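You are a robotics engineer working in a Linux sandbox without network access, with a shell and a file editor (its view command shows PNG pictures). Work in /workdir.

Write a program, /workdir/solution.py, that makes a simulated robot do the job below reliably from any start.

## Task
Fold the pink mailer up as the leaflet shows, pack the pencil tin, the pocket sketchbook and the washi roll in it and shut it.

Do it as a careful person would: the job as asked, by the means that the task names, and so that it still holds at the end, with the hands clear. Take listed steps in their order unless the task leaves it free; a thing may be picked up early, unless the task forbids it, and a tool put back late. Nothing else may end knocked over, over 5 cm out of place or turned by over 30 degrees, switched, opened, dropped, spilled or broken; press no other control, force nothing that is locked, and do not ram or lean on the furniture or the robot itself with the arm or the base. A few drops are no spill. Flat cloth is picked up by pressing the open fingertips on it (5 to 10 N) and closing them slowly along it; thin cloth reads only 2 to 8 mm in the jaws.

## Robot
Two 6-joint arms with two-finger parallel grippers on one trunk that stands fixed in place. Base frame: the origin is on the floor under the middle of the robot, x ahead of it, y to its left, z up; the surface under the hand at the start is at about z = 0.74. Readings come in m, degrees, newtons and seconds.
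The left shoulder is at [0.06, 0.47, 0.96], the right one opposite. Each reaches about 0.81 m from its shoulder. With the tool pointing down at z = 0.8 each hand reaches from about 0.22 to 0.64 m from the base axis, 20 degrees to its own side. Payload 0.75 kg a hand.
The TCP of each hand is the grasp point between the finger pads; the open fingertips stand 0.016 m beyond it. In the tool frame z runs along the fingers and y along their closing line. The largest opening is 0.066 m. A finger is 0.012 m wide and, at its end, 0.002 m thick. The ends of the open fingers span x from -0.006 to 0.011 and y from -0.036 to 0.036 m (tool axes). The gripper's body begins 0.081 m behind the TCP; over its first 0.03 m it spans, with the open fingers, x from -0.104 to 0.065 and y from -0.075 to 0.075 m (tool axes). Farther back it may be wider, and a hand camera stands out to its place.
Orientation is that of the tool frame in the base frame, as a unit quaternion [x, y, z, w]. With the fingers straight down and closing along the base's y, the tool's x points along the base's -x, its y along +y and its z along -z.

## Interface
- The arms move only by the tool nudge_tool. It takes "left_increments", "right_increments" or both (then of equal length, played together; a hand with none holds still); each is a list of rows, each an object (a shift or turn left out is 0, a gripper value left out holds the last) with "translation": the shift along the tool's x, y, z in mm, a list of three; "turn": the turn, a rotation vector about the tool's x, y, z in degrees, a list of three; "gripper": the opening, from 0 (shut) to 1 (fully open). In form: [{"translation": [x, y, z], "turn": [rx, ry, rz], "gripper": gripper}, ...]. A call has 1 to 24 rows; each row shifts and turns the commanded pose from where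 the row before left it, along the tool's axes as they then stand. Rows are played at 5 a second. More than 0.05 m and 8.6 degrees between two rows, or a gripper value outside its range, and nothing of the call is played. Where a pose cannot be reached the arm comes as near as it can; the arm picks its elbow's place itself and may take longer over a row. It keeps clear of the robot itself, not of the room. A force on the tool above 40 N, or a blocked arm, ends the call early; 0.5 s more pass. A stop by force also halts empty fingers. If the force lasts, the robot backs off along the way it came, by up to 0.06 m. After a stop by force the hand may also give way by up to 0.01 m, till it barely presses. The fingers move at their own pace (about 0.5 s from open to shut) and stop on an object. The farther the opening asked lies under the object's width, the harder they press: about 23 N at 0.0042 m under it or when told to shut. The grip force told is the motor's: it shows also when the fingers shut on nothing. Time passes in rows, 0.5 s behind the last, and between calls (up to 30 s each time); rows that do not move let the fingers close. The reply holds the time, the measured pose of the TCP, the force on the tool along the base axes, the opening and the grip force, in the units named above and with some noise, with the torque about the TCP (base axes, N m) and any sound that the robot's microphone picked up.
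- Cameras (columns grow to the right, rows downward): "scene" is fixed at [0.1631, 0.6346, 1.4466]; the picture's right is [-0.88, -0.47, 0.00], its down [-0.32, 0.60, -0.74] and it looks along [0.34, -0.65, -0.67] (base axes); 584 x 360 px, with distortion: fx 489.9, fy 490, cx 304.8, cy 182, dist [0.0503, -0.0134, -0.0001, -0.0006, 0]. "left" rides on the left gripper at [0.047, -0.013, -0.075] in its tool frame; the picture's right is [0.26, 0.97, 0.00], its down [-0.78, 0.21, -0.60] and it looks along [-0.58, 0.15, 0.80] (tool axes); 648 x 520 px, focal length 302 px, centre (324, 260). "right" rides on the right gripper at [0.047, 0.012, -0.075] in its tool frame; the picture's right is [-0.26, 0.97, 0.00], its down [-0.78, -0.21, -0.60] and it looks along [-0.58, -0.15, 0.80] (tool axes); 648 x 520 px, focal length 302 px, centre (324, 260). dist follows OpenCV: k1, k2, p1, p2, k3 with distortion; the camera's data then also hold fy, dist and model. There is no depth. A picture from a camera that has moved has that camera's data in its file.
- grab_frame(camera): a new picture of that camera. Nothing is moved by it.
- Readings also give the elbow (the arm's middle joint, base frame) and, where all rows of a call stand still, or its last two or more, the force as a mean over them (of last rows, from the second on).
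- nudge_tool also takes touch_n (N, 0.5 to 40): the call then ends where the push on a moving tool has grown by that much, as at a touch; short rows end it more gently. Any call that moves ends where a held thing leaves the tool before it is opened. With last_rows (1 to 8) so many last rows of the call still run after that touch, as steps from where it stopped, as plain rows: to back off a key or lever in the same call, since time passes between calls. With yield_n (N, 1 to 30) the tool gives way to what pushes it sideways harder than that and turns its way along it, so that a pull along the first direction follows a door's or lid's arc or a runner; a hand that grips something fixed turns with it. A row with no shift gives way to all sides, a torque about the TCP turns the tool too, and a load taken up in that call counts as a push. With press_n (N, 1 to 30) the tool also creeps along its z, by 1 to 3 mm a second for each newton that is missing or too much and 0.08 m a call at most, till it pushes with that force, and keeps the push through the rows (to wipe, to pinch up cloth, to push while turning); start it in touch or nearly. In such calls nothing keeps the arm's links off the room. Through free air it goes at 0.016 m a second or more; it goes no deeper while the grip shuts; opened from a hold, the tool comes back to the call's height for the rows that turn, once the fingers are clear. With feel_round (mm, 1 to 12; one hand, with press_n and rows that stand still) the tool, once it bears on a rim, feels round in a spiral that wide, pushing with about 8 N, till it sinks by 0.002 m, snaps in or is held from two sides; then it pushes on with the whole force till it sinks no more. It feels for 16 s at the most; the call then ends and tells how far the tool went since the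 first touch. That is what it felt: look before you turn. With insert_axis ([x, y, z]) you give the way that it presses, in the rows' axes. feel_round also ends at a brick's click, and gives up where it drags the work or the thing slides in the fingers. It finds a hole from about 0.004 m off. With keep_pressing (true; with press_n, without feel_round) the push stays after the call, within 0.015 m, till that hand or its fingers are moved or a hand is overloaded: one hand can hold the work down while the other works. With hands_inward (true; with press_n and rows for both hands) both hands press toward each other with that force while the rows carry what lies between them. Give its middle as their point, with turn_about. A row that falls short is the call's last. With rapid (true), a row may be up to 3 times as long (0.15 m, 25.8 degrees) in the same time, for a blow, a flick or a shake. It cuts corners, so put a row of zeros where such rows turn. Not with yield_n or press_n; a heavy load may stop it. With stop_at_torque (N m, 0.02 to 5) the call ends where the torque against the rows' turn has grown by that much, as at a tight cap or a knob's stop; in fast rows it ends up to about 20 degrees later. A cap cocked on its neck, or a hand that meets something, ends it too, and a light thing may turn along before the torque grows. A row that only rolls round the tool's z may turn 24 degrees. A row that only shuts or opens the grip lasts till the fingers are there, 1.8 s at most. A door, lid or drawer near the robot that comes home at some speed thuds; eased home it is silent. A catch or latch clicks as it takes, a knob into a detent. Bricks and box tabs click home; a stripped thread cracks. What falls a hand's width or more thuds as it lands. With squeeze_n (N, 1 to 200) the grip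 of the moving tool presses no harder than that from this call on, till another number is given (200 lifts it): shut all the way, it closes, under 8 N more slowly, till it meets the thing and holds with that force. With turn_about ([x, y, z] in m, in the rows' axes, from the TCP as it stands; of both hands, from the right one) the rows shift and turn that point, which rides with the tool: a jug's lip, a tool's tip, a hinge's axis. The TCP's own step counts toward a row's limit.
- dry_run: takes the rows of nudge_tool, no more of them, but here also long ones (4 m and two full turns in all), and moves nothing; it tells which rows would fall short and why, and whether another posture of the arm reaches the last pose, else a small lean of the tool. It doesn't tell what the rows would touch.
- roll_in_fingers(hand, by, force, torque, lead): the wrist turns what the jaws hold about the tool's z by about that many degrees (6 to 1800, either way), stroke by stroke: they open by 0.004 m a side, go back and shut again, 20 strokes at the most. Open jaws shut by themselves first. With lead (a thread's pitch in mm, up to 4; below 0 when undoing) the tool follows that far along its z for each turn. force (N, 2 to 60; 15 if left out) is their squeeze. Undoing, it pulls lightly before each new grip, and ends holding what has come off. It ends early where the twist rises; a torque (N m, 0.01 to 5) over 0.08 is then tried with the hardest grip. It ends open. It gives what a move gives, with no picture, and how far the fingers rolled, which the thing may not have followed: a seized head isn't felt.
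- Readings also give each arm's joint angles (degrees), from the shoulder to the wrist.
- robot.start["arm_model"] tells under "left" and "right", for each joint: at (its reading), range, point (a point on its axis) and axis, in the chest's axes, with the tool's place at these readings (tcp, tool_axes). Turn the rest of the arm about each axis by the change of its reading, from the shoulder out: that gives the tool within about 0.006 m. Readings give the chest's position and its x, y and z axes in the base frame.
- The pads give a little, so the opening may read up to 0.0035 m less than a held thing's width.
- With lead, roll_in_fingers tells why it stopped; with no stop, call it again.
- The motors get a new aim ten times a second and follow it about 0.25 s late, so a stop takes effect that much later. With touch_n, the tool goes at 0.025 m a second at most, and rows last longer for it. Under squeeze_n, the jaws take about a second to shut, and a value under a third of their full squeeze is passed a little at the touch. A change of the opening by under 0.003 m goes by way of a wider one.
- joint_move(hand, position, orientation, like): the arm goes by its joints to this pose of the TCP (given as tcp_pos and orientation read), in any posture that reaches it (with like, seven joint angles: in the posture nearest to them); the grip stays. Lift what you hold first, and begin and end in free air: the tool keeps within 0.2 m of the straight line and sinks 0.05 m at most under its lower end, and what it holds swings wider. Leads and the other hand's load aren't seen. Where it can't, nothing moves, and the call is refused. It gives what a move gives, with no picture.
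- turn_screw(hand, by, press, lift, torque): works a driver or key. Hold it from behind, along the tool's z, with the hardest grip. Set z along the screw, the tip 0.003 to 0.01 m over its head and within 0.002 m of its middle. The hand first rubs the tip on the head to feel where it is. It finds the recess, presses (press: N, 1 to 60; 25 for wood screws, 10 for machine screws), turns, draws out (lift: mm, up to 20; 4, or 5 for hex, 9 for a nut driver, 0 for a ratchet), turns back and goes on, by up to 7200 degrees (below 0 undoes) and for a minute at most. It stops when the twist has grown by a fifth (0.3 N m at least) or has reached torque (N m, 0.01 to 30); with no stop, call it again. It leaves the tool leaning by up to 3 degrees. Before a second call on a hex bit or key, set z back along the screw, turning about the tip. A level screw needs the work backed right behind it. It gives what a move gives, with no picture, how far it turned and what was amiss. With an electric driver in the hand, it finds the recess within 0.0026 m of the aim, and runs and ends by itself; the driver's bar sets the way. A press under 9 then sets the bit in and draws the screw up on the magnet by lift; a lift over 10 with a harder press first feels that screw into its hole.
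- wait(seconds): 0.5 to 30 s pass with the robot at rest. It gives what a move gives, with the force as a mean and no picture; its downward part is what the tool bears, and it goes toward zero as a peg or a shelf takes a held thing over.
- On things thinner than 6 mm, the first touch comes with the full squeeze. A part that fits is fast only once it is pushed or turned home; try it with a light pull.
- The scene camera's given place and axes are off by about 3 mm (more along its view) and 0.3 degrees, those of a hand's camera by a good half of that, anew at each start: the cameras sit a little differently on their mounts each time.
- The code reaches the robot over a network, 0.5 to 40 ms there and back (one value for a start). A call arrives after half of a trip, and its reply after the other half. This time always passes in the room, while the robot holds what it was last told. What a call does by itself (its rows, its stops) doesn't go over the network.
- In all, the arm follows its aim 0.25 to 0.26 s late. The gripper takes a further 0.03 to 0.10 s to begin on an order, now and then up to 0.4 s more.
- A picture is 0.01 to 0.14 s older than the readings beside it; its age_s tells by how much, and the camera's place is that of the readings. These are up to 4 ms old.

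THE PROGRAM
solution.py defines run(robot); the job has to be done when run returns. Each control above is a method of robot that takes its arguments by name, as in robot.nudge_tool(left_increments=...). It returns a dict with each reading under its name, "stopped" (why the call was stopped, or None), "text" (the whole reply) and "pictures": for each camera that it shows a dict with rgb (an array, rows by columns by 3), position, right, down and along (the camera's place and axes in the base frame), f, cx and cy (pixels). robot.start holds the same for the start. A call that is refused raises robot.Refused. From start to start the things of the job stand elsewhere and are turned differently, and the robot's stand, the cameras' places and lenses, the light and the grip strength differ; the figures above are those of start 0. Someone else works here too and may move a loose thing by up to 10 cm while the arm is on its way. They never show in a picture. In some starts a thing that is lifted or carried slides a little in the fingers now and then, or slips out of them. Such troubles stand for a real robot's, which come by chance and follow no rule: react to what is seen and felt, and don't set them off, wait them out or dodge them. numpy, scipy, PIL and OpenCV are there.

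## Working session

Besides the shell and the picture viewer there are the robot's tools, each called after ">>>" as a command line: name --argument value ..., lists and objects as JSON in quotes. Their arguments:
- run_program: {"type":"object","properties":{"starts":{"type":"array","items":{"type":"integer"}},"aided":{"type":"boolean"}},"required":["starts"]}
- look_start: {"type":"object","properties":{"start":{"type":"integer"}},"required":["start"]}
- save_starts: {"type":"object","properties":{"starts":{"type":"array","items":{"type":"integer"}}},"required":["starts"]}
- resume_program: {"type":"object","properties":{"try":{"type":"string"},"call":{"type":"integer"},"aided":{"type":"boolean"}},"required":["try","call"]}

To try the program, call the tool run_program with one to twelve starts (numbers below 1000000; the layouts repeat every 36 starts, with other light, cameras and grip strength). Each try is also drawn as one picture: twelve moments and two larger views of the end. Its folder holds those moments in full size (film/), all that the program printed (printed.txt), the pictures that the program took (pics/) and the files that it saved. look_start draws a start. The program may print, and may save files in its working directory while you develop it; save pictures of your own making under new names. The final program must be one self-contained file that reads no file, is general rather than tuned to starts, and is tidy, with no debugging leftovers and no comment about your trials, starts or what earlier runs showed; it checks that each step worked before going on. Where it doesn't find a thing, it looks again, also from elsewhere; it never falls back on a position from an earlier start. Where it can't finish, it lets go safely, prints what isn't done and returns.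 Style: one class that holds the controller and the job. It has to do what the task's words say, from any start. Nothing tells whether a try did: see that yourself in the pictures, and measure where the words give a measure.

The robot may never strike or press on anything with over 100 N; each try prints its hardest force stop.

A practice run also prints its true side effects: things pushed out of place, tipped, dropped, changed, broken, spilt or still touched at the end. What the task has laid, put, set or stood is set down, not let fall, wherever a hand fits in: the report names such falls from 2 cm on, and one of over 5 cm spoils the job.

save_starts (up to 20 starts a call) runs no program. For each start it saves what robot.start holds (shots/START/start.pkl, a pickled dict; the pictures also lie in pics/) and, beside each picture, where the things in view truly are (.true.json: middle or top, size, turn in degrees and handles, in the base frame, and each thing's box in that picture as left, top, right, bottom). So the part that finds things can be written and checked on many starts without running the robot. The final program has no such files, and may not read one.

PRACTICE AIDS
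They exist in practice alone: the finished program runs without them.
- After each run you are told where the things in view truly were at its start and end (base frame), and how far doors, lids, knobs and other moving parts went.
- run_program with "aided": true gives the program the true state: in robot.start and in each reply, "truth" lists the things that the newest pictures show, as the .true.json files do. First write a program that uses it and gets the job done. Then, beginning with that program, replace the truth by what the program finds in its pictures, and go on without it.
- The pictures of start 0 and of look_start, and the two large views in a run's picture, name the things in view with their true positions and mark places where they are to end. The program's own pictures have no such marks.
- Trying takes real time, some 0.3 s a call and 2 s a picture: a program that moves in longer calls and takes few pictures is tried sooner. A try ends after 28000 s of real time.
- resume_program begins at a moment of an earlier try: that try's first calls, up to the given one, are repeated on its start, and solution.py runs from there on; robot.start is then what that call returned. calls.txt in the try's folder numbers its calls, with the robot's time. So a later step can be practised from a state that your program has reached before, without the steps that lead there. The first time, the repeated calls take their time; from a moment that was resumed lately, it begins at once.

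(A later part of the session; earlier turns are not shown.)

```bash
cd /workdir; sed -n 1,300p src/c_job.py
```

```text
    # ------------------------------------------------------------ folding

    def placed(self, name, point, fold):
        """A point of a panel's outer face, and the pose of that panel."""
        T = panel_poses({**self.fold, **fold})[name]
        return apply(T, [*point, 0]), T

    def work(self, hand, stroke, hold=None, force=0., weights=(1, 1, 1)):
        """Holds the card down with the other hand and goes to the start of a stroke."""
        if hold:
            self.let_go()
            self.make_way(OTHER[hand], [hold, drawn_back(hold, 75)])
            self.hold(OTHER[hand], hold, force)
        self.make_way(hand, stroke)
        self.travel(hand, stroke[0])
        self.move(hand, stroke[1:2])
        self.settle(hand, 1.5, 2, weights)

    def start(self, name, top=48):
        """Presses one fingertip on a flat panel, squeezes its edge with the other and turns it up till it keeps a little of the fold."""
        out, (outside, dip) = PANELS[name].out, self.nips[name]
        axis = np.cross(out, Z)

        def stroke(lean, edge, finger):
            R = spin(out, lean) @ aim(pointing(heading(-out), dip), out * finger)
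            foot = np.array([*edge, CARD + sole(R, OPEN)]) - out * (OPEN - outside)
            down = way(foot, R, OPEN, -finger)
            turned = [way(foot, spin(axis, a) @ R, OPEN - 4, -finger, fold={name: a})
                      for a in (0, .8, 2.3, 3.8, *top * np.array([.25, .5, .75, 1, .8, .55]))]
            return [shifted(down, Z * 45), shifted(down, Z * 6), down, *turned, shifted(turned[-1], Z * 60)]

        strokes = list(itertools.starmap(stroke, itertools.product((0, 10, -10, 20, -20, 30, -30, 40, -40), EDGES[name], (1, -1))))
        options = [(*rated, hand) for hand in HANDS for rated in self.ranked(hand, strokes, [name])[:1]]
        if not options:
            raise Halt(f'the {name} is out of reach')
        room, ways, hand = max(options, key=lambda option: option[0] - np.degrees(np.arccos(-option[1][0].pose[2, 2])) / 8)
        self.say('nip', hand, room, ways[0].pose[:3, 2] * 100)
        self.work(hand, ways, weights=(1, 1, 0))
        press = self.bear_down(hand, ways[2], 18, 30)
        shut, *turned = [w._replace(gap=40, force=-press * Z) for w in ways[3:-1]]
        self.move(hand, [shut], rest=5, squeeze_n=12)
        self.say('closed', press, self.opening(hand), self.miss(hand), outside, dip)
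        if self.opening(hand) < 54:
            self.nips[name] += 2 * (outside < 8), -.7 if self.miss(hand) @ out > 0 else .7
        else:
            self.nips[name] += self.opening(hand) - 61, 0
            self.move(hand, turned, 50)
            self.nips[name] += 0, .7 * (self.opening(hand) < 45)
            self.fold[name] = top * KEEPS - 8
        self.say('carried', press, self.opening(hand), self.miss(hand))
        w = self.here(hand)._replace(gap=OPEN)
        self.move(hand, [w, shifted(w, 0)], rest=2, squeeze_n=200)
        self.move(hand, [shifted(w, 60 * Z)])

    def slide(self, path):
        """Pinches a raised flap and slides the mailer by it through these poses, as far as the arm reaches."""
        def stroke(name, top, edge, lean, finger):
            out, rest = PANELS[name].out, self.fold[name]

            def at(a, gap, back=0.):
                point, T = self.placed(name, edge, {name: a})
                R = spin(np.cross(out, Z), max(0, 42 - a)) @ T[:3, :3] @ aim(spin(Z, lean) @ -out, Z * finger)
                clear = np.interp(a, (25, 42), (0, gap / 2)) - (0 if gap else CARD / 2)
                return way(point + R[:, 2] * depth - T[:3, 2] * clear + T[:3, :3] @ out * back, R, gap, -finger, fold={name: a})

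            depth = min(20, (self.placed(name, edge, {})[0][2] - 3 - abs(lean) / 10) / np.sin(np.radians(46)))
            held = [shifted(at(a, 0), 2 * Z) for a in np.linspace(max(rest, 42), max(rest, top), 3)]
            after = max(rest, top * KEEPS - 6)
            return ([shifted(at(rest, 30, depth + 14), 45 * Z), at(rest, 30, depth + 14), at(rest, 30), *held],
                    [shifted(at(max(after, 42), 0), 2 * Z), at(after, 30), at(after, 30, depth + 14), shifted(at(after, 30, depth + 14), 45 * Z)])

        def carried(w, pose):
            return w._replace(pose=inv(self.box) @ pose @ w.pose)

        flaps = [name for name in ('front wall', 'right inner wall', 'left inner wall')
                 if self.fold[name] > 9 and (name == 'front wall' or self.fold[name.replace('inner', 'outer')] < 15)]
        best = 0, 0
        for name, top, lean in itertools.product(flaps, (42, 66, 90), (0, 18, -18, 32, -32)):
            for edge, hand, finger in itertools.product(EDGES[name], HANDS[::-1], (1, -1)):
                there, away = stroke(name, top, edge, lean, finger)
                poses = np.array([carried(w, pose).pose for pose in path for w in (there[-1], *away)])
                rooms = np.minimum(self.reach(hand, poses, 30), hand_distance(poses, 30, self.things())).reshape(len(path), -1).min(1)
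                q = inverse(hand, self.box @ poses).reshape(len(path), -1, 6)
                swings = np.abs(q - np.r_[[inverse(hand, self.box @ there[-1].pose)], q[:-1, 0]][:, None]).max((1, 2))
                count = np.cumprod((rooms > 0) & (swings < 120)).sum()
                if count and (count, min(rooms[:count].min(), 6)) > best[:2]:
                    room = min(rooms[:count].min(), 6, self.clearance(hand, there, [name]))
                    if room > -3 and (count, room) > best[:2]:
                        best = count, room, hand, there, away
            if best[:2] == (len(path), 6):
                break
        if not best[0]:
            raise Halt('no flap to slide the mailer by')
        count, room, hand, there, away = best
        self.say('slide', hand, count, room, there[-1].fold, there[-1].pose[:3, 2] * 100)
        self.travel(OTHER[hand], self.parked(OTHER[hand]))
        self.work(hand, there)
        self.move(hand, there[2:3], 60)
        self.move(hand, there[3:4], 35, rest=4)
        self.say('pinched', self.opening(hand), self.miss(hand))
        self.move(hand, there[4:] + [carried(there[-1], pose) for pose in path[:count]], 80, rest=1)
        self.box = path[count - 1]
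        self.move(hand, away[:2], 50, rest=1)
        self.move(hand, away[2:])
        self.fold.update(away[-1].fold)
        return list(away[-1].fold)

    def lift(self, hand, crease, name, edges, top, spots, push, force=14.):
        """Gets a finger under the raised edge of a panel, folds the crease to the angle top and lets it set."""
        out = PANELS[crease].out
        axis, start = np.cross(out, Z), self.fold[crease]
        leans = np.array((0, 12, 24, 34)) * -SIDE[hand] * -out[1] if out[1] else (0, 12, -12, 24, -24)

        def stroke(first, last, edge, lean, finger):
            def under(a, load=1):
                point, T = self.placed(name, edge, {crease: a})
                slant, gap = np.interp(a, (25, 110), (first, last)), np.interp(a, (55, 95), (OPEN, 30))
                R = spin(out, lean) @ aim(pointing(heading(-out), slant), out * finger)
                steep = spin(axis, max(a, 85 - slant))
                depth = min(11 + sole(R, OPEN), point[2] - 2.5 - sole(R, OPEN)) if a < 77 else 11 + sole(R, OPEN)
                inward = -out * np.interp(a, (20, 60), (push, 0))
                w = way(point - steep @ out * depth, R, gap, finger, (T[:3, 2] * push + inward) * load, {crease: a})
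                return touching(w, apply(T, patch(name, *edge)), -steep[:, 2], finger)

            ways = [shifted(under(start), out * 8 + Z * 45), shifted(under(start), out * 8)]
            ways += [under(a) for a in np.linspace(start, top, int((top - start) / 12) + 2)]
            ways += [under(a, 0) for a in np.linspace(top, max(start, top * KEEPS - 10), 5)[1:]]
            return ways + [shifted(ways[-1], out * 8 + Z * 45)]

        strokes = itertools.starmap(stroke, itertools.product((22, 8), (8, 20, 32), edges, leans, (1, -1)))
        self.press_through(hand, *self.plan(hand, strokes, spots, [name]), force, 5)

    def press_through(self, hand, ways, hold, force, back):
        self.say('tool', ways[0].pose[:3, 2] * 100)
        self.work(hand, ways, hold, force)
        self.move(hand, ways[2:-back], 70, rest=3)
        self.say('pressed', self.miss(hand), self.miss(self.holding))
        self.move(hand, ways[-back:], 80)
        self.fold.update({name: max(self.fold[name], a * KEEPS - 7) for name, a in ways[-back - 1].fold.items()})

    def push(self, hand, crease, contact, top, spots, load, avoid=np.zeros((0, 3))):
        """Folds a crease that is already raised to the angle top, with shut fingertips on the outer face of a panel."""
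        angles = np.linspace(self.fold[crease], top, int((top - self.fold[crease]) / 18) + 2)
        contacts = [contact(a) for a in angles]
        places = list(itertools.starmap(self.placed, contacts))
        arm = np.concatenate([where - np.outer(np.arange(90, 220, 20), pointing(90 + 90 * SIDE[hand], 35)) for where, _ in places])
        cloud = np.concatenate([widened(arm, 70), self.obstacles()] + [card_points({**self.fold, **fold}) for *_, fold in contacts])
        room, hold = self.best_hold(*self.holds(OTHER[hand], spots), cloud, 6)
        if hold is None:
            raise Halt('no room to hold the mailer')
        self.say('hold', round(room), apply(hold.pose, TIP), hold.pose[:3, 2] * 100)
        others = np.r_[thinned(widened(self.arm_points(OTHER[hand], hold), 8), 12), self.things()]
        ways = [Way(pose, 0., T[:3, 2] * load, fold)
                for pose, (_, T), (*_, fold) in zip(self.route(hand, contacts, others, avoid), places, contacts)]
        near = shifted(ways[0], -unit(ways[0].force * [1, 1, 0]) * 9)
        back = [shifted(w, 0) for w in ways[max(0, np.searchsorted(angles, top * KEEPS - 4) - 1):-1][::-1]]
        stroke = [shifted(near, -near.pose[:3, 2] * 35), near, *ways, *back, shifted(back[-1], -back[-1].pose[:3, 2] * 35)]
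        self.press_through(hand, stroke, hold, 22, len(back) + 1)

    def bend_back_wall(self):
        """Pushes the lid forward, first by its wing and then ever lower down, so that no other crease gives way."""
        def contact(a):
            x, y = [np.interp(a, (40, 75, 95), stops) for stops in ((103, 62, 45), (184, 152, 128))]
            return 'lid' if x < 72 else 'right lid wing', (x, y), {'back wall': a}

        self.push('right', 'back wall', contact, 156, [(-135, -10), (-120, -10)], 3)

    def swing(self, hand, end):
        """Pushes an ear round its upright crease, low down so that its wall gives way but little, and never from behind the lid's wing."""
        name, wall, s = f'{hand} {end} ear', f'{end} wall', SIDE[hand]

        def contact(a):
            y = np.sign(PANELS[name].outline[0, 1]) * (51.5 + np.interp(a, (0, 16), (15, 12)) / np.sin(np.radians(self.fold[wall])))
            return name, (s * 117, y), {name: a, wall: self.fold[wall] + np.interp(a, (0, 16, 60, 160), (0, 8, 2, -6))}

        wing = f'{hand} lid wing'
        swept = [apply(panel_poses({**self.fold, 'back wall': self.fold['back wall'] + a})[wing], panel_points(wing)) for a in range(-35, 26, 10)]
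        self.push(hand, name, contact, 164, [(-10 * s, 0), (-25 * s, 0), (-45 * s, 0)], 1.5, thinned(np.concatenate(swept), 12))

    def brace(self, hand, *ends):
        """Presses on the ears of one side and draws them on till their walls stand upright; with both, it goes on holding the box."""
        s, ears, walls = SIDE[hand], [f'{hand} {end} ear' for end in ends], [f'{end} wall' for end in ends]
        wing = f'{hand} lid wing'  # gives way if the hand brushes it
        self.let_go()

        def points(x, fold):
            found = [self.placed(ear, (x * s, np.sign(PANELS[ear].outline[0, 1]) * (171.2 - .59 * x)), fold)[0] for ear in ears]
            return found[0], found[-1] + Y / 100

        x = next((x for x in range(116, 123) if norm(np.subtract(*points(x, {}))[:2]) < OPEN + 5), 123)

        def stroke(turn, tilt, finger):
            def at(t, force):
                fold = {name: self.fold[name] + (91 - self.fold[name]) * t for name in walls + ears}
                front, back = points(x, fold)
                R = aim(pointing(heading(back - front) + (90 - turn) * s, tilt), (back - front) * finger)
                lower = unit(R[:, 2] * 61 + R[:, 0] * 22 * np.sign(R[2, 0]))
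                tip = (front + back) / 2 + lower * 14 + R[:, 0] * 5.5 * np.sign(R[2, 0])
                return way(tip, R, np.clip(norm((back - front)[:2]) - 5, 0, OPEN), 0, -Z * force, {**fold, wing: self.fold[wing] / 3})

            last = [at(1, 18)] if ends[1:] else [at(.4, 1), shifted(at(.4, 0), Z * 40 + s * 15 * X)]
            return [shifted(at(0, 0), Z * 50 + s * 15 * X), shifted(at(0, 0), Z * 10), at(0, 9), at(.5, 9), at(1, 9), *last]

        strokes = itertools.starmap(stroke, itertools.product((0,) if ends[1:] else (0, 20, 35), (56, 50, 62), (1, -1)))
        ways = self.roomiest(hand, strokes, ears)
        self.work(hand, ways)
        self.move(hand, ways[2:5], 15, rest=1)
        self.say('braced', x, self.opening(hand), self.miss(hand))
        self.move(hand, ways[5:], 50)
        self.fold.update({name: ways[-1].fold[name] for name in walls + ears})
        if ends[1:]:
            self.holding = hand

    def trim_walls(self, hand, to=87.5):
        """Rolls, shifts and closes the bracing fingers along with the ears under them, so that both walls come to the same angle."""
        w, (front, back) = self.here(hand), (to - self.fold[wall] for wall in WALLS)
        pose = frame(p=[0, .45, 0] * np.array(front - back) - .3 * (front + back) * Z) @ w.pose @ frame(spin(Z, 1.25 * (front - back) / w.pose[0, 2]))
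        self.move(hand, [w._replace(pose=pose, gap=w.gap - .9 * max(0, front + back))], 5, rest=1)
        self.say('braced', 'trim', front, back, self.opening(hand), self.miss(hand))
        self.fold.update(dict.fromkeys(WALLS, to))

    def open_lid(self, hand, to):
        """Bends the lid back, out of the hands' way."""
        def stroke(x, azimuth, tilt, roll):
            def at(a):
                point, T = self.placed('lid', (x * SIDE[hand], 195), {'lid': a})
                R = aim(pointing(90 + azimuth * SIDE[hand], tilt + (a - to) / 4), spin(Z, roll) @ X)
                return way(point + T[:3, 2] * 6, R, fold={'lid': a})

            ways = list(map(at, np.linspace(self.fold['lid'], to, 7)))
            return [shifted(ways[0], 15 * Z - 25 * Y), *ways, *ways[-2:2:-1], shifted(ways[3], 30 * Z - 15 * Y)]

        strokes = itertools.starmap(stroke, itertools.product((50,), (30, 15, 50), (30, 38, 22), range(0, 360, 45)))
        ways = self.roomiest(hand, strokes, ['lid', 'tuck flap'])
        self.travel(hand, ways[0])
        self.move(hand, ways[1:8], 90, rest=2)
        self.say('lid', self.miss(hand))
        self.move(hand, ways[8:])
        self.fold['lid'] = to * KEEPS

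    def roll_over(self, hand, spots):
        """Rolls a raised side wall over its ears: one finger takes the inner wall round, the other backs the outer wall.

        It pushes close to the double crease at first, so that both of its lines fold.
        """
        s, names = SIDE[hand], [f'{hand} {part}' for part in SIDE_WALL]
        first = np.array([self.fold[name] for name in names[:3]])
        again, over = first[1:].sum() > 42, first.sum() > 225
        if again:
            stages = [*np.linspace((first[0], 42, 60, 176), (90, 42, 60, 176), 4)]
        else:
            stages = [*np.linspace((*first, 174), (90, 30, first[2] + 3, 166), 5), (90, 48, 32, 166), (90, 62, 40, 169)]
        stages += [(90, 68, 54, 178), (90, 74, 68, 190), (90, 78, 78, 198)]

        def stroke(early, tilt, y, finger):
            def at(outer, top, inner, x):
                fold = dict(zip(names, (outer, top, inner, 90, 90) if outer > 80 else (outer, top, inner)))
                if again and outer < 90:
                    w, turn = at(90, top, inner, x), [panel_poses({**self.fold, names[0]: a})[names[0]] for a in (outer, 90)]
                    return Way(turn[0] @ inv(turn[1]) @ w.pose, w.gap, np.zeros(3), fold)
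                lean = np.interp(outer + top + inner, (60, 100, 180, 248), (46, 36, 20, 2))
                R = spin(X, np.interp(lean, (20, 36), (tilt, early))) @ aim(pointing(90 + 90 * s, lean), -s * finger * X)
                point, T = self.placed(names[2], (x * s, y), fold)
                gap = np.clip((87 - s * point[0]) / np.cos(np.radians(lean)), 13, OPEN)
                w = way(point, R, gap, finger, T[:3, 2] * (100 / (x - 146) if outer > 80 else 2), fold)
                return touching(w, apply(T, patch(names[2], x * s, y)), -T[:3, 2], finger)

            ways = list(itertools.starmap(at, stages))
            if over:
                return [shifted(ways[-1], Z * up)._replace(gap=50) for up in (100, 65, 30)] + ways[-1:]
            near = shifted(ways[0], s * 10 * X + again * 6 * Z)
            return [shifted(near, s * 30 * X + 20 * Z + again * 10 * Z), near, *ways]

        strokes = itertools.starmap(stroke, itertools.product((8, 0), (16, 8), (0, -8, 8), (s, -s)))
        ways, hold = self.plan(hand, strokes, spots, names)
        self.work(hand, ways, hold, 18)
        self.move(hand, ways[2:], 55, rest=1)
        self.fold.update(ways[-1].fold)
        self.say('rolled', self.opening(hand), self.miss(hand))
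        return [shifted(w, 0) for w in ways]

    def pinch_and_press(self, hand):
        """A pinch of the rolled wall that leans to the front, and a pose for the other hand's fingertips on its ridge."""
        s, far, names = SIDE[hand], OTHER[hand], tuple(f'{hand} {part}' for part in SIDE_WALL)
        upright = aim(-Z, X * np.sign(self.here(hand).pose[0, 1]))
        alongs = [pointing(90 - s * (90 - azimuth), tilt) for tilt in (24, 32, 16, 40) for azimuth in (-15, -30, 0, -45)]
        turns = [aim(along, np.cross(along, spin(Z, yaw) @ X)) for along in alongs for yaw in (0, 180, 25, -25, 155, 205)]
        presses = np.array([way(np.array([76 * s, y, 68.5]), R).pose for R in turns for y in (24, 36, 12)])
        room = np.min([self.reach(far, presses, 0), self.reach(far, presses @ frame(p=-45 * Z), 0),
                       hand_distance(presses, 0, card_points(self.fold), BODY) - 5,
                       hand_distance(presses, 0, card_points(self.fold, names), FINGERS) + 2], 0)
        options = []
        for tilt, y in itertools.product((32, 24, 40, 46), (0, -8, 8)):
            pinch = way(np.array([80 * s, y, 32]), spin(X, tilt) @ upright)
            free = np.minimum(room, min(8, self.clearance(hand, [pinch._replace(gap=20)], names) + 4))
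            for sunk, allowed in (0, 0), (45, 6):
                apart_by = hand_distance(frame(p=-sunk * Z) @ presses[free > -6], 0, self.arm_points(hand, pinch))
                free[free > -6] = np.minimum(free[free > -6], apart_by + allowed)
            options.append((free.max(), pinch, Way(presses[free.argmax()], 0., np.zeros(3), {})))
```

```bash
cd /workdir; sed -n 300,560p src/c_job.py
```

```text
            options.append((free.max(), pinch, Way(presses[free.argmax()], 0., np.zeros(3), {})))
        free, pinch, press = max(options, key=lambda option: option[0])
        if free <= -6:
            raise Halt(f'no room to press the {names[1]}')
        self.say('seat', free, apply(pinch.pose, TIP), pinch.pose[:3, 2] * 100, apply(press.pose, TIP), press.pose[:3, 2] * 100, press.pose[:3, 0] * 100)
        return pinch, press

    def pinch(self, hand):
        """Pinches the rolled wall low down, which takes its tab along the base to the slot."""
        w = self.here(hand)
        w = shifted(w, (80 * SIDE[hand] - apply(w.pose, TIP)[0]) * X)
        for lower in 0, 3, 6:
            self.move(hand, [shifted(w, -SIDE[hand] * 5 * X - lower * Z)._replace(gap=22)], 40, squeeze_n=200)
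            self.move(hand, [shifted(w, -lower * Z)._replace(gap=0)], 10, rest=3)
            self.say('released', self.opening(hand), self.miss(hand))
            if self.opening(hand) < 11:
                break
        return 6.5 < self.opening(hand) < 11

    def press_home(self, hand):
        """Keeps the rolled wall lightly pinched while the other hand presses on its ridge, here and there, till the tab clicks."""
        far, clicks, out, (pinch, press) = OTHER[hand], self.clicks, SIDE[hand] * X, self.pinch_and_press(hand)

        def clicked(*gaps):
            for gap in gaps:
                if self.clicks == clicks:
                    self.move(hand, [pinch._replace(gap=gap)], rest=2, squeeze_n=200)
                    self.say('seated', 'gap', gap, self.opening(hand), self.now[f'{hand}_grasp_force'])
            return self.clicks > clicks

        self.move(hand, [shifted(self.here(hand), -2 * out)._replace(gap=16)], rest=1)
        self.move(hand, [shifted(pinch, -2 * out)._replace(gap=16), pinch], 40, rest=5, squeeze_n=10)
        self.let_go()
        self.say('seated', 'free', self.opening(hand), self.now[f'{hand}_grasp_force'])
        if clicked():
            return
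        press = shifted(press, X * self.miss(hand)[0])
        away = shifted(press, 12 * Z - 60 * press.pose[:3, 2])
        self.travel(far, away)
        for off, limit in (0, 27), (2, 30), (-1, 31), (3.5, 31), (1, 32), (-2.5, 32), (0, 32), (5, 32):
            over = shifted(press, Z * 9 + out * off)
            self.move(far, [over], 50)
            self.settle(far, 1.2, 3, (1, .3, 0))
            for force in 6, 11, 16, 21, 25, 28, 31, 34:
                self.move(far, [shifted(over, -10 * Z)._replace(force=force * (.1 * out - Z))], 25, rest=1)
                if clicked() or norm(self.now[f'{far}_force']) > limit or self.miss(far)[2] < -7:
                    break
            self.say('seated', off, force, norm(self.now[f'{far}_force']), self.miss(far))
            if self.miss(far)[2] > -7:
                clicked(12.5, 0, 12.5)
            self.move(far, [over], 40)
            if clicked(0, 12.5, 8):
                break
        self.move(far, [away])

    def seat(self, hand):
        """Brings the tab of a rolled wall home."""
        clicks = self.clicks
        if self.pinch(hand) and self.clicks == clicks:
            self.press_home(hand)
        w = self.here(hand)._replace(gap=26)
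        self.move(hand, [w], rest=2)
        if self.clicks > clicks:
            self.latched.append(hand)
            self.fold.update(zip([f'{hand} {part}' for part in SIDE_WALL], (90, 86, 94, 90, 90)))
            self.move(hand, [shifted(w, -65 * w.pose[:3, 2])])
        elif not self.holding:
            self.travel(OTHER[hand], self.parked(OTHER[hand]))

    def from_side(self, hand, T, slant, finger):
        """The tool's axes for fingers that come from the side and close across a panel that lies at T."""
        return T[:3, :3] @ aim(spin(Z, slant * SIDE[hand]) @ X * -SIDE[hand], Z * finger)

    def hold_lid(self, hand):
        """Pinches the lid from the side, across its flat wing."""
        s, name, T = SIDE[hand], f'{hand} lid wing', panel_poses(self.fold)['lid']
        self.let_go()

        def stroke(slant, finger):
            R = self.from_side(hand, T, slant, finger)
            grip = way(apply(T, [52 * s, 160, CARD / 2]), R, 56)
            return [shifted(grip, -far * R[:, 2]) for far in (125, 90, 45, 0)]

        ways = self.roomiest(hand, itertools.starmap(stroke, itertools.product((12, 0, 24), (1, -1))), [name, 'lid'])
        self.work(hand, ways)
        self.move(hand, ways[2:], 80)
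        self.move(hand, [ways[-1]._replace(gap=0)], rest=4)
        self.say('lid held', self.opening(hand), self.miss(hand))
        self.holding, self.way_out, self.fold[name] = hand, ways[::-1], 0.

    def bend(self, hand, crease, name, ys, top, spots=()):
        """Pinches a panel from the side and turns it round a crease."""
        s, start, rest = SIDE[hand], self.fold[crease], top * KEEPS - 8

        def stroke(slant, y, finger):
            def at(a, gap=0, back=0):
                T = panel_poses({**self.fold, crease: a})[name]
                R = self.from_side(hand, T, slant, finger)
                return way(apply(T, [50 * s, y, CARD / 2]) - back * R[:, 2], R, gap, fold={crease: a})

            clear = 28 if name == 'tuck flap' else 85
            return [at(start, 44, clear + 40), at(start, 44, clear), at(start, 44), *map(at, np.linspace(start, top, 10)),
                    *map(at, np.linspace(top, rest, 5)), at(rest, 36), at(rest, 36, clear + 30)]

        strokes = itertools.starmap(stroke, itertools.product((0, 12, -12, 24, 36), ys, (1, -1)))
        ways, hold = self.plan(hand, strokes, spots, [name, 'lid', f'{hand} lid wing'])
        self.work(hand, ways, hold, 18)
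        self.move(hand, ways[2:3], 60)
        self.move(hand, ways[3:4], rest=5, squeeze_n=14)
        self.say('pinched', self.opening(hand), self.miss(hand))
        self.move(hand, ways[4:13], 80, rest=2)
        self.say('bent', self.opening(hand), self.miss(hand))
        self.move(hand, ways[13:-2], 80)
        self.move(hand, ways[-2:-1], rest=2, squeeze_n=200)
        self.move(hand, ways[-1:])
        self.fold.update(ways[-1].fold)

    def fold_wing(self, hand):
        """One finger takes the wing round while the other goes behind the lid; then the two press it flat and hold the lid."""
        s, name, T = SIDE[hand], f'{hand} lid wing', panel_poses(self.fold)['lid']

        def stroke(slant, finger):
            R = self.from_side(hand, T, slant, finger)

            def at(x, z, a, gap=46, load=0):
                force = T[:3, :3] @ spin(Y, -s * a) @ Z * load
                return way(apply(T, [s * (72 + x), 168 + max(0, x - 10) * np.tan(np.radians(slant)), z]), R, gap, finger, force, {name: a})

            arc = [at(38 * np.cos(np.radians(a)), 38 * np.sin(np.radians(a)), a, load=1.3 * (a > 0)) for a in np.linspace(-25, 90, 7)]
            return [at(105, -18, 0), at(66, -18, 0), *arc, at(-26, 36, 126, load=1.7), at(-44, 34, 142, 42, 1.5),
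                    at(-54, 21, 157, 25), at(-59, 10, 170, 0),
                    at(-56, 21, 157, 25), at(-52, 40, 132), at(-44, 61, 102, OPEN), at(10, 61, 102, OPEN), at(70, 61, 102, OPEN)]

        strokes = itertools.starmap(stroke, itertools.product((12, 0, 24), (1, -1)))
        ways = self.roomiest(hand, strokes, [name, 'lid'])
        self.work(hand, ways)
        self.move(hand, ways[2:-7], 70)
        self.move(hand, ways[-7:-5], 30, rest=3)
        self.say('wing pressed', self.opening(hand), self.miss(hand))
        self.let_go()
        self.fold.update(ways[-1].fold)
        self.holding, self.way_out = hand, ways[-5:]

    def lower_lid(self, hand, to=68):
        """Draws the lid forward from behind with shut fingers, so that its wings enter the box."""
        s, start = SIDE[hand], self.fold['lid']

        def stroke(x, lean, roll):
            def at(a):
                fold = {'lid': a, 'back wall': np.interp(a, (-30, 20), (self.fold['back wall'], 90))}
                corner, T = self.placed('lid', (x * s, 214.4), fold)
                R = aim(spin(Y, lean * s) @ -Z, spin(Z, roll) @ X)
                down = unit(R[:, 2] * np.interp(a, (0, 20), (1, 0)) - T[:3, 1] * np.interp(a, (0, 20), (0, 1)))
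                return touching(way(corner + down * 30, R, force=T[:3, 2], fold=fold), apply(T, patch('lid', x * s, 198)),
                                unit(Y * np.interp(a, (0, 20), (1, 0)) - T[:3, 2] * np.interp(a, (0, 20), (0, 1))))

            ways = list(map(at, np.linspace(start, to, int((to - start) / 12) + 2)))
            near, back = shifted(ways[0], 10 * Y), [shifted(at(a), 0) for a in np.linspace(to, to - 40, 4)[1:]]
            return [shifted(near, -125 * near.pose[:3, 2]), shifted(near, -45 * near.pose[:3, 2]), near, *ways, *back, shifted(back[-1], 70 * Z)]

        strokes = itertools.starmap(stroke, itertools.product((25, 40), (16, 24, 32, 8), (90, 270, 0, 180)))
        ways, hold = self.plan(hand, strokes, [(-85.5 * s, y, 66) for y in (0, -20)], LID)
        self.work(hand, ways, hold, 18)
        self.move(hand, ways[2:-4], 60, rest=1)
        self.say('lowered', self.miss(hand))
        self.move(hand, ways[-4:], 50)
        self.fold.update({'lid': 21., 'back wall': 90.})

    def tuck(self, hand):
        """Two fingers straddle the lid's front edge, bend the flap in behind the front wall and bring the lid down."""
        s, lid, flap = SIDE[hand], self.fold['lid'], self.fold['tuck flap']
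        stages = [*np.linspace((lid, flap), (50, 121), 6), (60, 120), (69, 116), (73, 104, 14, 42), (75, 100, 8)]
        if lid > 62:
            stages = [(lid - 4, flap, 8), (lid, flap, 8)]
        stages += [(max(lid, 82), 96, 8), (91, 90, 16)]

        def stroke(x, lean, finger):
            def at(lid, flap, tilt=None, gap=OPEN):
                fold = {'lid': lid, 'tuck flap': flap, 'back wall': 90}
                rear, front = self.placed('lid', (x * s, 177), fold)[0], self.placed('tuck flap', (x * s, 247), fold)[0]
                across, gap = (unit(rear - front), norm(rear - front)) if tilt is None else (spin(X, tilt) @ Y, gap)
                R = aim(spin(across, lean * s) @ np.cross(across, X), across * finger)
                return way(rear + R[:, 2] * -5.5 * np.sin(np.radians(lean)), R, gap, finger, -Z * np.clip(lid / 5 - 12, 0, 3), fold)

            ways = list(itertools.starmap(at, stages))
            return [drawn_back(ways[0], 65), shifted(ways[0], -14 * ways[0].pose[:3, 2]), *ways]

        strokes = itertools.starmap(stroke, itertools.product((20, 35), (8, 16, 24, 0), (1, -1)))
        ways, hold = self.plan(hand, strokes, [] if self.holding else [(-84.5 * s, y, 66) for y in (0, -20)], LID)
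        self.work(hand, ways, hold, 18)
        self.move(hand, ways[2:-4], 40)
        self.move(hand, ways[-4:], 15)
        self.press_shut(hand, ways[-1])

    def press_shut(self, hand, w):
        """With one fingertip on the lid and the other before the front wall, draws the walls upright so that the flap wedges."""
        press = self.bear_down(hand, w, 17, 28)
        closed, down = shifted(w, 6 * Y + 4.5 * Z)._replace(gap=31, force=-press * Z), self.miss(hand)[2] < 3.5
        self.say('on lid', self.miss(hand))
        self.move(hand, [closed], 5, rest=4, squeeze_n=14)
        self.say('shut', self.opening(hand), self.miss(hand))
        self.move(hand, [shifted(closed, 2 * Z)._replace(gap=56), shifted(closed, 14 * Z)._replace(gap=56)], 15, squeeze_n=200)
        self.move(hand, [drawn_back(closed, 70)._replace(gap=56)])
        self.fold.update({'front wall': 90., 'back wall': 90., 'lid': 89. if down else 78., 'tuck flap': 88. if down else 99.})

    # ------------------------------------------------------------ packing

    def pick_and_put(self, hand, name):
        """Ways down to a thing and down to its spot, where it leans a little away from the side wall."""
        (pose, size), (x, y) = self.places[name], THINGS[name].spot
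        here, there = inv(self.box) @ pose, frame(spin(Y, -x / 4), [x, y, CARD + size[0] * abs(x) / 460])

        def best(T, turns, tilt, roll, raised, heights, gap):
            R = spin(Y, roll) @ aim(pointing(90, tilt), X)
            lows = [way(apply(T, Z * (3.5 + sole(R, OPEN) + raised)), T[:3, :3] @ spin(Z, turn) @ R, gap) for turn in turns]
            return self.ranked(hand, [[shifted(low, -far * low.pose[:3, 2]) for far in heights] for low in lows], enough=6.)[:1]

        options, self.carrying = [(-20., None, None)], name
        for roll, tilt in itertools.product((0, 7, -7, 14, -14), (0, 10, -10, 20, -20, 30, -30, 40, -40)):
            put_tilt, turns = np.clip(tilt, -20, 20), range(0, 360, 30 if size[0] == size[1] else 180)
            flaw = abs(roll) / 3 + abs(tilt - put_tilt) / 6
            if abs(roll) * size[0] < 500 and all(rating < 6 - flaw for rating, *_ in options):
                picks = best(here, turns, tilt, roll, max(0, abs(roll) * .43 - 1.5), (90, 28, 0), min(OPEN, size[0] + 22 - abs(roll) / 2))
                puts = picks and best(there, (0, 180), put_tilt, 0, size[1] * abs(tilt - put_tilt) / 115, (115, 28, 0), size[0] + 7)
                options += [(min(pick[0], put[0]) - flaw, pick[1], put[1]) for pick in picks for put in puts]
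        self.carrying = None
        return max(options, key=lambda option: option[0])

    def pack(self, name):
        """Takes a thing from where it was seen and sets it down in the box."""
        hand, (pose, size) = 'left', self.places[name]
        room, pick, put = self.pick_and_put(hand, name)
        if not pick:
            raise Halt(f'the {name} is out of reach')
        self.say('pack', name, room, pick[0].pose[:3, 2] * 100, put[0].pose[:3, 2] * 100)
        self.make_way(hand, pick + put)
        self.travel(hand, pick[0])
        misfit, place = find_thing(self.shot(hand), name, self.floor)
        self.say('again', misfit, place and place.pose[:3, 3] - pose[:3, 3])
        if misfit > 30 or norm(place.pose[:3, 3] - pose[:3, 3]) > 8:
            raise Halt(f'the {name} has moved')
        self.move(hand, pick[1:2])
        self.settle(hand, 1.5, 2)
        self.move(hand, pick[2:], 30)
        if self.miss(hand)[2] > 7:
            raise Halt(f'a finger stands on the {name}')
        self.settle(hand, 1.5, 1, (0, 0, 1))
        self.move(hand, [pick[2]._replace(gap=0)], rest=5, squeeze_n=18)
        self.say('gripped', self.opening(hand), self.miss(hand))
        if abs(self.opening(hand) + 1.5 - size[0]) > 4:
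            raise Halt(f'the {name} is not in the fingers')
        self.carrying, off = name, (self.miss(hand)[2] + .5) * Z
        self.move(hand, [shifted(pick[2], 30 * Z)._replace(gap=0), pick[0]._replace(gap=0)], 80)
        self.travel(hand, put[0]._replace(gap=0))
        self.move(hand, [put[1]._replace(gap=0)], 80)
        self.settle(hand, 1.2, 3)
        self.move(hand, [shifted(put[2], off)._replace(gap=0, force=-2 * Z)], 30, rest=1)
        self.say('put', self.opening(hand), self.miss(hand))
        self.carrying, self.places[name] = None, Place(self.box @ frame(p=[*THINGS[name].spot, CARD]), size)
        self.move(hand, [shifted(put[2], off)], rest=3, squeeze_n=200)
        self.move(hand, put[1::-1], 60)
```

```bash
cd /workdir; cat dev/harness.py; cat dev/stub.py; ./f 122_start11 | tail -60
```

```text
import sys, pickle, traceback, time, os, glob
sys.path.insert(0, '/workdir/dev')
PARTS = sorted(f for f in os.listdir('/workdir/src') if f.endswith('.py'))
SOURCE = '\n'.join(open('/workdir/src/' + f).read() for f in PARTS)
open(f'/tmp/joined{os.getpid()}.py', 'w').write(SOURCE); os.replace(f'/tmp/joined{os.getpid()}.py', '/tmp/joined.py')
exec(compile(SOURCE, '/tmp/joined.py', 'exec'))
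cv2.setNumThreads(1)
np.set_printoptions(precision=1, suppress=True, linewidth=200)
def ab(k): return ''.join(w[0] for w in k.split()).upper()
def mm(T): T = T.copy(); T[:3, 3] *= 1000; return T

class Counting:
    def __init__(s, robot, dev): s.r, s.dev, s.start, s.Refused = robot, dev, robot.start, getattr(robot, 'Refused', Exception)
    def __getattr__(s, k):
        def call(**a):
            o = getattr(s.r, k)(**a); d = s.dev; d.n += 1
            for l in o.get('text', '').split('\n'):
                if k != 'grab_frame' and (':' not in l[:22] and 'joints allow' not in l and 'stopped' not in l or 'sound' in l or 'heard' in l): d.say('NOTE', l[:160])
            if o.get('stopped'): d.say('STOP', o['stopped'][11:85])
            if k != 'grab_frame':
                d.now = o
                for h in HANDS:
                    if h + '_increments' in a: d.say('.', h[0], len(a[h + '_increments']), 'F', np.array(o[h + '_force']), 'ask', d.force[h], 'tip', apply(inv(d.box) @ d.pose(h), TIP), 'miss', d.miss(h), 'gap', d.opening(h), 'bias', d.bias[h][:3])
            else:
                t = {t['name'].replace('pink mailer ', ''): t for t in o.get('truth', [])}
                d.truth = t if a['camera'] == 'scene' else {**d.truth, **t}
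                pic = dict(o['pictures'][a['camera']]); pic['rgb'] = cv2.imencode('.png', pic['rgb'])[1]
                pickle.dump(dict(n=d.n, cam=a['camera'], pic=pic, truth=t, state=d.state(),
                                 now={k: v for k, v in d.now.items() if k not in ('pictures', 'truth', 'text')}), d.log); d.log.flush()
            return o
        return call

def true_state(truth, fold):
    fold = {**fold, **{k: t['now'] for k, t in truth.items() if k in CREASES}}
    m = truth.get('pink mailer')
    if not m: return fold, None
    A, B, yaw = [[0, 0]], [np.array(m['centre'][:2]) * 1000], m['yaw']
    for k, t in truth.items():
        if k in CREASES and PANELS[k].parent == 'base':
            A.append(PANELS[k].hinge[:2]); B.append(np.array(t['pivot'][:2]) * 1000)
    A, B = np.array(A), np.array(B); a, b = A - A.mean(0), B - B.mean(0)
    if len(A) > 3: yaw += np.clip(wrap(np.degrees(np.arctan2((a[:, 0] * b[:, 1] - a[:, 1] * b[:, 0]).sum(), (a * b).sum())) - yaw), -.5, .5)
    return fold, planar(*(B.mean(0) - spin(Z, yaw)[:2, :2] @ A.mean(0)), yaw)

class Dev(Packer):
    def __init__(s, robot, resume=None):
        s.n, s.log, s.f, s.t0, s.truth, s.stage, s.O = 0, open('log.pkls', 'wb'), open('out.txt', 'w', buffering=1), time.time(), {}, 0, np.eye(4)
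        super().__init__(Counting(robot, s))
        if resume: s.__dict__.update(pickle.load(open(glob.glob(f'/workdir/runs/{resume[0]}*')[0] + f'/state{resume[1]}.pkl', 'rb')))
    def raw_shot(s, camera, picture=None):
        return develop(camera, picture, s.joints(camera) if camera in HANDS else None, s.table_colour[camera]) if picture else super().raw_shot(camera)
    def state(s): return {k: v for k, v in s.__dict__.items() if k not in ('robot', 'now', 'log', 'f', 't0', 'truth', 'seen')}
    watch = ('braced', 'rolled', 'seated', 'released', 'wing pressed', 'lid held', 'bent', 'lowered', 'on lid', 'shut')
    def say(s, *a):
        if a[0] in s.watch and 'truth' in s.robot.start and (a[0] != 'press' or a[2] in (6, 16, 26)): a += (s.angles(a[0]),)
        s.tell(*a)
    def angles(s, what):
        s.peek(); keys = 'FW BW LOW LWT LIW LFE LBE' if not s.latched else 'FW BW ROW RWT RIW RFE RBE' if len(s.latched) < 2 else 'FW BW L TF LLW RLW'
        return ' '.join(f'{ab(k)}={t["now"]:.0f}' for k, t in s.truth.items() if k in CREASES and ab(k) in keys.split())
    def tell(s, *a): print(s.n, *[round(float(x), 1) if isinstance(x, float) else str(x)[:40] if isinstance(x, Halt) and 'stopped' in str(x) else x for x in a], file=s.f)
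    def mark(s, name=''):
        pickle.dump(s.state(), open(f'state{s.n}.pkl', 'wb')); s.say('MARK', name or '', f'{time.time() - s.t0:.0f}s cpu{time.process_time():.0f} rss{__import__("resource").getrusage(0).ru_maxrss >> 10}')
    def peek(s, *cams):
        s.truth = {}
        for c in cams or ['scene']: s.robot.grab_frame(camera=c)
        fold, box = true_state(s.truth, s.fold)
        D = inv(s.box) @ s.O @ box if box is not None else np.eye(4)
        return ' '.join(f'{ab(k)}={v:.0f}' for k, v in fold.items() if abs(v - s.fold[k]) > 1.4) + f' | {D[0, 3]:.0f} {D[1, 3]:.0f} {heading(D[:, 0]):.1f} t{s.truth.get("pink mailer", {}).get("tilt")}'
    def survey(s, shots):
        super().survey(shots)
        _, box = true_state({t['name'].replace('pink mailer ', ''): t for t in s.robot.start.get('truth', [])}, s.fold)
        if box is not None: s.O = s.box @ inv(box); s.say('frame', s.box[:2, 3] - box[:2, 3], heading(s.O[:, 0]))
        s.say('survey', heading(s.ahead), s.front, s.rear, s.tray.pose[:2, 3], heading(s.tray.pose[:, 0]))
    def checked(s, fit, moved):
        fold, box = true_state(s.truth, fit.fold)
        a, n = sum(fit.found.values()); D = inv(s.box) @ fit.box
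        text = ' '.join(f'{ab(k)}={v:.0f}' + (f'(!{fold[k]:.0f})' if abs(v - fold[k]) > 3 else '') for k, v in fit.fold.items()
                        if k in moved or abs(v - s.fold[k]) > 3 or abs(v - fold[k]) > 3)
        if box is not None:
            E = inv(s.O @ box) @ fit.box; text += f' err {E[0, 3]:.1f} {E[1, 3]:.1f} {heading(E[:, 0]):.1f}' + (f' TILT {s.truth["pink mailer"]["tilt"]}' if s.truth['pink mailer']['tilt'] > 1 else '')
        s.say('LOOK', f'{a:.0f}/{n:.0f} ({fit.box[0, 3]:.0f},{fit.box[1, 3]:.0f},{heading(fit.box[:, 0]):.0f}) d({D[0, 3]:.0f},{D[1, 3]:.0f},{heading(D[:, 0]):.0f})', text)
    def go(s, last=8):
        for s.stage, (name, step) in list(enumerate(s.steps()))[s.stage:last]:
            s.mark('STAGE ' + name); s.persist(step)
        s.stage += 1; s.say('FINISHED'); s.withdraw()

def dev(resume=None, cls=None):
    def deco(f):
        def run(robot):
            d = (cls or Dev)(robot, resume)
            try: f(d)
            except Halt as e: d.say('HALT', e)
            except Exception: d.say('\n'.join(l[:150] for l in traceback.format_exc().split('\n') if '^^' not in l)[-700:])
            d.mark('end')
        return run
    return deco

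def read_log(run):
    f, out = open(sorted(glob.glob(f'/workdir/runs/{run}*'.replace('/*', '')))[0] + '/log.pkls', 'rb'), []
    try:
        while True: out.append(pickle.load(f))
    except (EOFError, pickle.UnpicklingError): return out
def picture(e): return dict(e['pic'], rgb=cv2.imdecode(e['pic']['rgb'], 1))

class Stepping(Dev):
    cams = ('scene',)
    def press_through(s, hand, ways, hold, force, back):
        s.work(hand, ways, hold, force)
        for w in ways[2:]:
            s.move(hand, [w], 70); s.fold.update(w.fold)
            s.say('W', {ab(k): round(v) for k, v in w.fold.items()}, round(w.gap), round(s.opening(hand)), s.miss(hand), s.peek(*[hand if c == 'hand' else c for c in s.cams]))

class Steps(Dev):
    step = False
    def move(s, hand, ways, *a, **k):
        if not s.step: return super().move(hand, ways, *a, **k)
        for i, w in enumerate(ways):
            super().move(hand, [w], *a, **(k if i == len(ways) - 1 else {x: v for x, v in k.items() if x != 'rest'}))
            s.tell('W', hand[0], *[round(v) for v in w.fold.values()][:3], 'gap', round(w.gap), s.opening(hand), 'tip', apply(w.pose, TIP), s.miss(hand), s.angles(''))
    def travel(s, *a):
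        st, s.step = s.step, False; super().travel(*a); s.step = st
import sys; sys.path.insert(0,'/workdir/dev')
from harness import *
run=dev()(lambda s: s.go(8))
423 seated gap 12.5 13.0 0.6 LWT=68 LIW=108 LOW=90 LFE=90 LBE=90 BW=81 FW=81
425 seated gap 0 8.2 22.3 LWT=69 LIW=111 LOW=90 LFE=90 LBE=90 BW=81 FW=81
427 seated gap 12.5 12.7 0.2 LWT=70 LIW=105 LOW=90 LFE=90 LBE=90 BW=81 FW=81
430 seated gap 0 8.6 10.5 LWT=67 LIW=113 LOW=90 LFE=90 LBE=90 BW=81 FW=81
432 seated gap 12.5 13.1 0.8 LWT=63 LIW=110 LOW=90 LFE=89 LBE=89 BW=81 FW=81
434 seated gap 8 8.7 20.2 LWT=64 LIW=116 LOW=90 LFE=90 LBE=90 BW=81 FW=81
442 seated 1 28 35.8 [-0.5 -1.9 -0.5] LWT=66 LIW=113 LOW=90 LFE=90 LBE=90 BW=81 FW=81
444 seated gap 12.5 12.4 1.0 LWT=70 LIW=107 LOW=90 LFE=90 LBE=90 BW=81 FW=81
446 seated gap 0 8.4 23.4 LWT=70 LIW=110 LOW=90 LFE=90 LBE=90 BW=81 FW=81
448 seated gap 12.5 12.4 0.1 LWT=70 LIW=108 LOW=90 LFE=90 LBE=90 BW=81 FW=81
451 seated gap 0 8.4 11.2 LWT=66 LIW=114 LOW=90 LFE=90 LBE=90 BW=81 FW=81
453 seated gap 12.5 11.0 1.7 LIW=116 LWT=60 LOW=90 LFE=90 LBE=90 BW=80 FW=80
455 seated gap 8 8.4 20.0 LIW=118 LWT=61 LOW=90 LFE=90 LBE=90 BW=80 FW=80
458 seated -2.5 6 1.6 [3.1 -4.1 -9. ] LIW=118 LWT=61 LOW=90 LFE=90 LBE=90 BW=80 FW=80
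461 seated gap 0 8.4 20.0 LIW=118 LWT=61 LOW=90 LFE=90 LBE=90 BW=80 FW=80
463 seated gap 12.5 12.8 1.8 LWT=59 LIW=114 LOW=90 LFE=90 LBE=90 BW=80 FW=80
464 STOP row 3 (left hand): the held thing left the tool; the commanded pose is now
466 seated gap 8 9.1 3.9 LIW=119 LWT=59 LOW=90 LFE=90 LBE=90 BW=79 FW=79
474 seated 0 28 35.8 [-0.5 0.7 -0.8] LIW=116 LWT=63 LOW=90 LFE=90 LBE=90 BW=80 FW=80
476 seated gap 12.5 12.4 0.7 LIW=112 LWT=64 LOW=90 LFE=90 LBE=90 BW=80 FW=80
478 seated gap 0 8.3 23.4 LIW=115 LWT=65 LOW=90 LFE=90 LBE=90 BW=80 FW=80
480 seated gap 12.5 12.5 0.4 LIW=110 LOW=90 LWT=66 LFE=90 LBE=90 BW=80 FW=80
483 seated gap 0 8.6 11.3 LIW=116 LOW=90 LWT=64 LFE=90 LBE=90 BW=80 FW=80
485 seated gap 12.5 12.7 1.2 LIW=113 LOW=90 LWT=61 LFE=90 LBE=90 BW=80 FW=80
487 seated gap 8 8.2 19.9 LIW=118 LOW=90 LWT=62 LFE=90 LBE=90 BW=80 FW=80
495 seated 5 25 36.7 [-2.8 1.2 3.4] LIW=115 LOW=90 LWT=64 LFE=90 LBE=90 BW=80 FW=80
497 seated gap 12.5 12.4 0.2 LIW=109 LOW=90 LWT=67 LFE=90 LBE=90 BW=80 FW=80
499 seated gap 0 8.4 23.0 LIW=112 LOW=90 LWT=68 LFE=90 LBE=90 BW=81 FW=81
501 seated gap 12.5 12.4 0.4 LIW=108 LOW=90 LWT=70 LFE=90 LBE=90 BW=81 FW=81
504 seated gap 0 8.8 11.4 LIW=115 LOW=90 LWT=65 LFE=90 LBE=90 FW=80 BW=80
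506 seated gap 12.5 12.7 1.6 LIW=114 LOW=90 LWT=60 LFE=90 LBE=90 FW=80 BW=80
508 seated gap 8 8.1 20.3 LIW=119 LOW=90 LWT=61 LFE=90 LBE=90 FW=80 BW=80
518 (297,-107,-79) d(-19,-31,11) FW=79(!73) BW=91(!62) L=-29(!-44) LFE=93(!84) LBE=90(!86) LOW=58(!50) LWT=50(!39) LIW=62(!70) RFE=84(!76) R
518 (247,-61,-165) d(-65,-81,-76) FW=74 BW=68(!62) L=-40(!-44) LFE=91(!84) LBE=95(!86) LOW=61(!50) LWT=21(!39) LIW=41(!70) RFE=84(!76) TILT 
523 (242,-34,-170) d(8,-34,-2) FW=86(!73) BW=91 L=-59(!-44) LFE=89(!84) LBE=77 LOW=40(!50) LWT=46(!39) LIW=63(!70) RFE=85(!76) RBE=86(!89) R
523 (263,-18,-178) d(-16,-45,-9) FW=104(!73) BW=76 L=-44 LFE=89(!84) LBE=97 LOW=86(!50) LWT=26(!39) LIW=72 RFE=80(!76) RBE=85(!89) RIW=24(!1
528 (247,-17,173) d(6,-13,-11) FW=105(!73) BW=93 L=-70 TF=13 LFE=77(!84) LBE=84 LLW=-19 LOW=44(!50) LWT=61(!39) LIW=34(!70) RFE=78 RBE=81(!8
528 (238,-40,164) d(17,10,-21) FW=86(!73) BW=90 L=-19 TF=24 LFE=80(!84) LBE=77(!86) LLW=-22 LOW=72(!50) LWT=61(!39) LIW=54(!70) RFE=86(!76) 
533 (261,-25,168) d(-5,-16,3) FW=101(!73) L=-57 TF=-7 LFE=93(!84) LBE=116(!86) LLW=-11 LOW=96(!50) LWT=-0(!39) LIW=57(!70) RFE=62(!76) RBE=7
533 (262,-20,178) d(-5,-21,13) FW=104(!73) BW=80 L=-39 TF=-45 LFE=89(!84) LBE=106(!86) LLW=-23 LOW=91(!50) LWT=39 LIW=35(!70) RFE=66(!76) RB
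533 AGAIN the mailer is not seen as it should be
538 (241,-38,176) d(9,12,-2) FW=87(!73) BW=71 L=-47 LFE=87(!84) LBE=94(!86) LOW=43(!50) LWT=32(!39) LIW=59(!70) RFE=86(!76) RBE=85(!89) RIW=
538 (245,-43,171) d(5,16,-7) FW=87(!73) BW=78 LFE=90(!84) LBE=94(!86) LOW=48 LIW=67(!70) RFE=85(!76) RBE=85(!89) RIW=24(!17) TILT 39
543 (241,-41,171) d(11,-3,1) FW=91(!73) BW=76 L=-54 LFE=86 LBE=92(!86) LOW=41(!50) LWT=34(!39) LIW=62(!70) RFE=85(!76) RBE=84(!89) RIW=24(!1
543 (235,-31,178) d(18,-12,7) FW=95(!73) BW=78 L=-60 LFE=84 LOW=41(!50) LWT=28(!39) LIW=59(!70) RFE=86(!76) RBE=86(!89) RIW=24(!17) TILT 39
548 (240,-28,-176) d(-5,-10,4) FW=98(!73) BW=62 LFE=83 LBE=89(!86) LLW=-4 LOW=41(!50) LWT=27(!39) LIW=57(!70) RFE=86(!76) RBE=68(!89) RLW=7 
548 (240,-28,-176) d(-5,-10,4) FW=98(!73) BW=62 LFE=83 LBE=89(!86) LLW=-4 LOW=41(!50) LWT=27(!39) LIW=57(!70) RFE=86(!76) RBE=68(!89) RLW=7 
553 (236,-44,175) d(6,12,-10) FW=75 BW=65 L=-46 TF=5 LFE=50(!84) LBE=43(!86) LLW=29 LOW=35(!50) LWT=23(!39) RFE=47(!76) RBE=68(!89) RLW=7 RI
553 (240,-47,174) d(2,16,-12) FW=72 BW=68 TF=8 LFE=83 LBE=56(!86) LLW=33 LOW=39(!50) LWT=35(!39) LIW=57(!70) RFE=43(!76) RBE=59(!89) RLW=6 R
553 AGAIN the mailer is not seen as it should be
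558 (240,-36,180) d(3,-15,7) FW=90(!73) BW=70 LFE=88(!84) LBE=95(!86) LOW=42(!50) LWT=32(!39) LIW=59(!70) RFE=86(!76) RBE=86(!89) RIW=24(!17
558 (240,-26,-177) d(4,-25,11) FW=87(!73) BW=74 L=-58 LFE=91(!84) LBE=82(!86) LOW=39(!50) LWT=32(!39) LIW=57(!70) RFE=86(!76) RBE=86(!89) RL
563 (241,-44,175) d(3,14,-9) FW=89(!73) BW=72 LFE=86 LBE=95(!86) LOW=43(!50) LWT=34(!39) LIW=64(!70) RFE=85(!76) RIW=24(!17) TILT 39
563 (242,-45,169) d(3,15,-15) FW=86(!73) BW=74 L=-54 LFE=89(!84) LBE=93(!86) LOW=43(!50) RFE=84(!76) RIW=24(!17) TILT 39
568 (255,-28,-179) d(-10,-23,11) FW=96(!73) BW=62 L=-47 TF=-5 LFE=91(!84) LBE=102(!86) LLW=-5 LOW=57(!50) LWT=29(!39) LIW=57(!70) RFE=86(!76
568 (254,-54,-167) d(-13,3,23) FW=71 BW=65 L=-39 TF=-19 LFE=80(!84) LBE=77(!86) LOW=47 LWT=30(!39) LIW=52(!70) RFE=90(!76) RBE=58(!89) RLW=4
573 (241,-36,-171) d(15,-21,-2) FW=76 L=-71 TF=10 LFE=34(!84) LBE=22 LLW=-27 LOW=29(!49) LWT=65(!39) LIW=35(!70) RFE=44(!76) RBE=62(!89) ROW
573 (233,-50,175) d(26,-9,-16) FW=66(!73) BW=87 TF=-36 LFE=82 LBE=68 LLW=-5 LOW=13(!49) LIW=87(!70) RFE=43(!76) RLW=7(!16) ROW=-27(!0) RWT=4
573 AGAIN the mailer is not seen as it should be
573 HALT the mailer is not seen as it should be
```

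```bash
cd /workdir; ./r 122_start11 282 "s.go(4)"; cat solution.py
```

```text
import sys; sys.path.insert(0,'/workdir/dev')
from harness import *
def job(s):
    s.go(4)
run=dev(('122_start11',282))(job)
```

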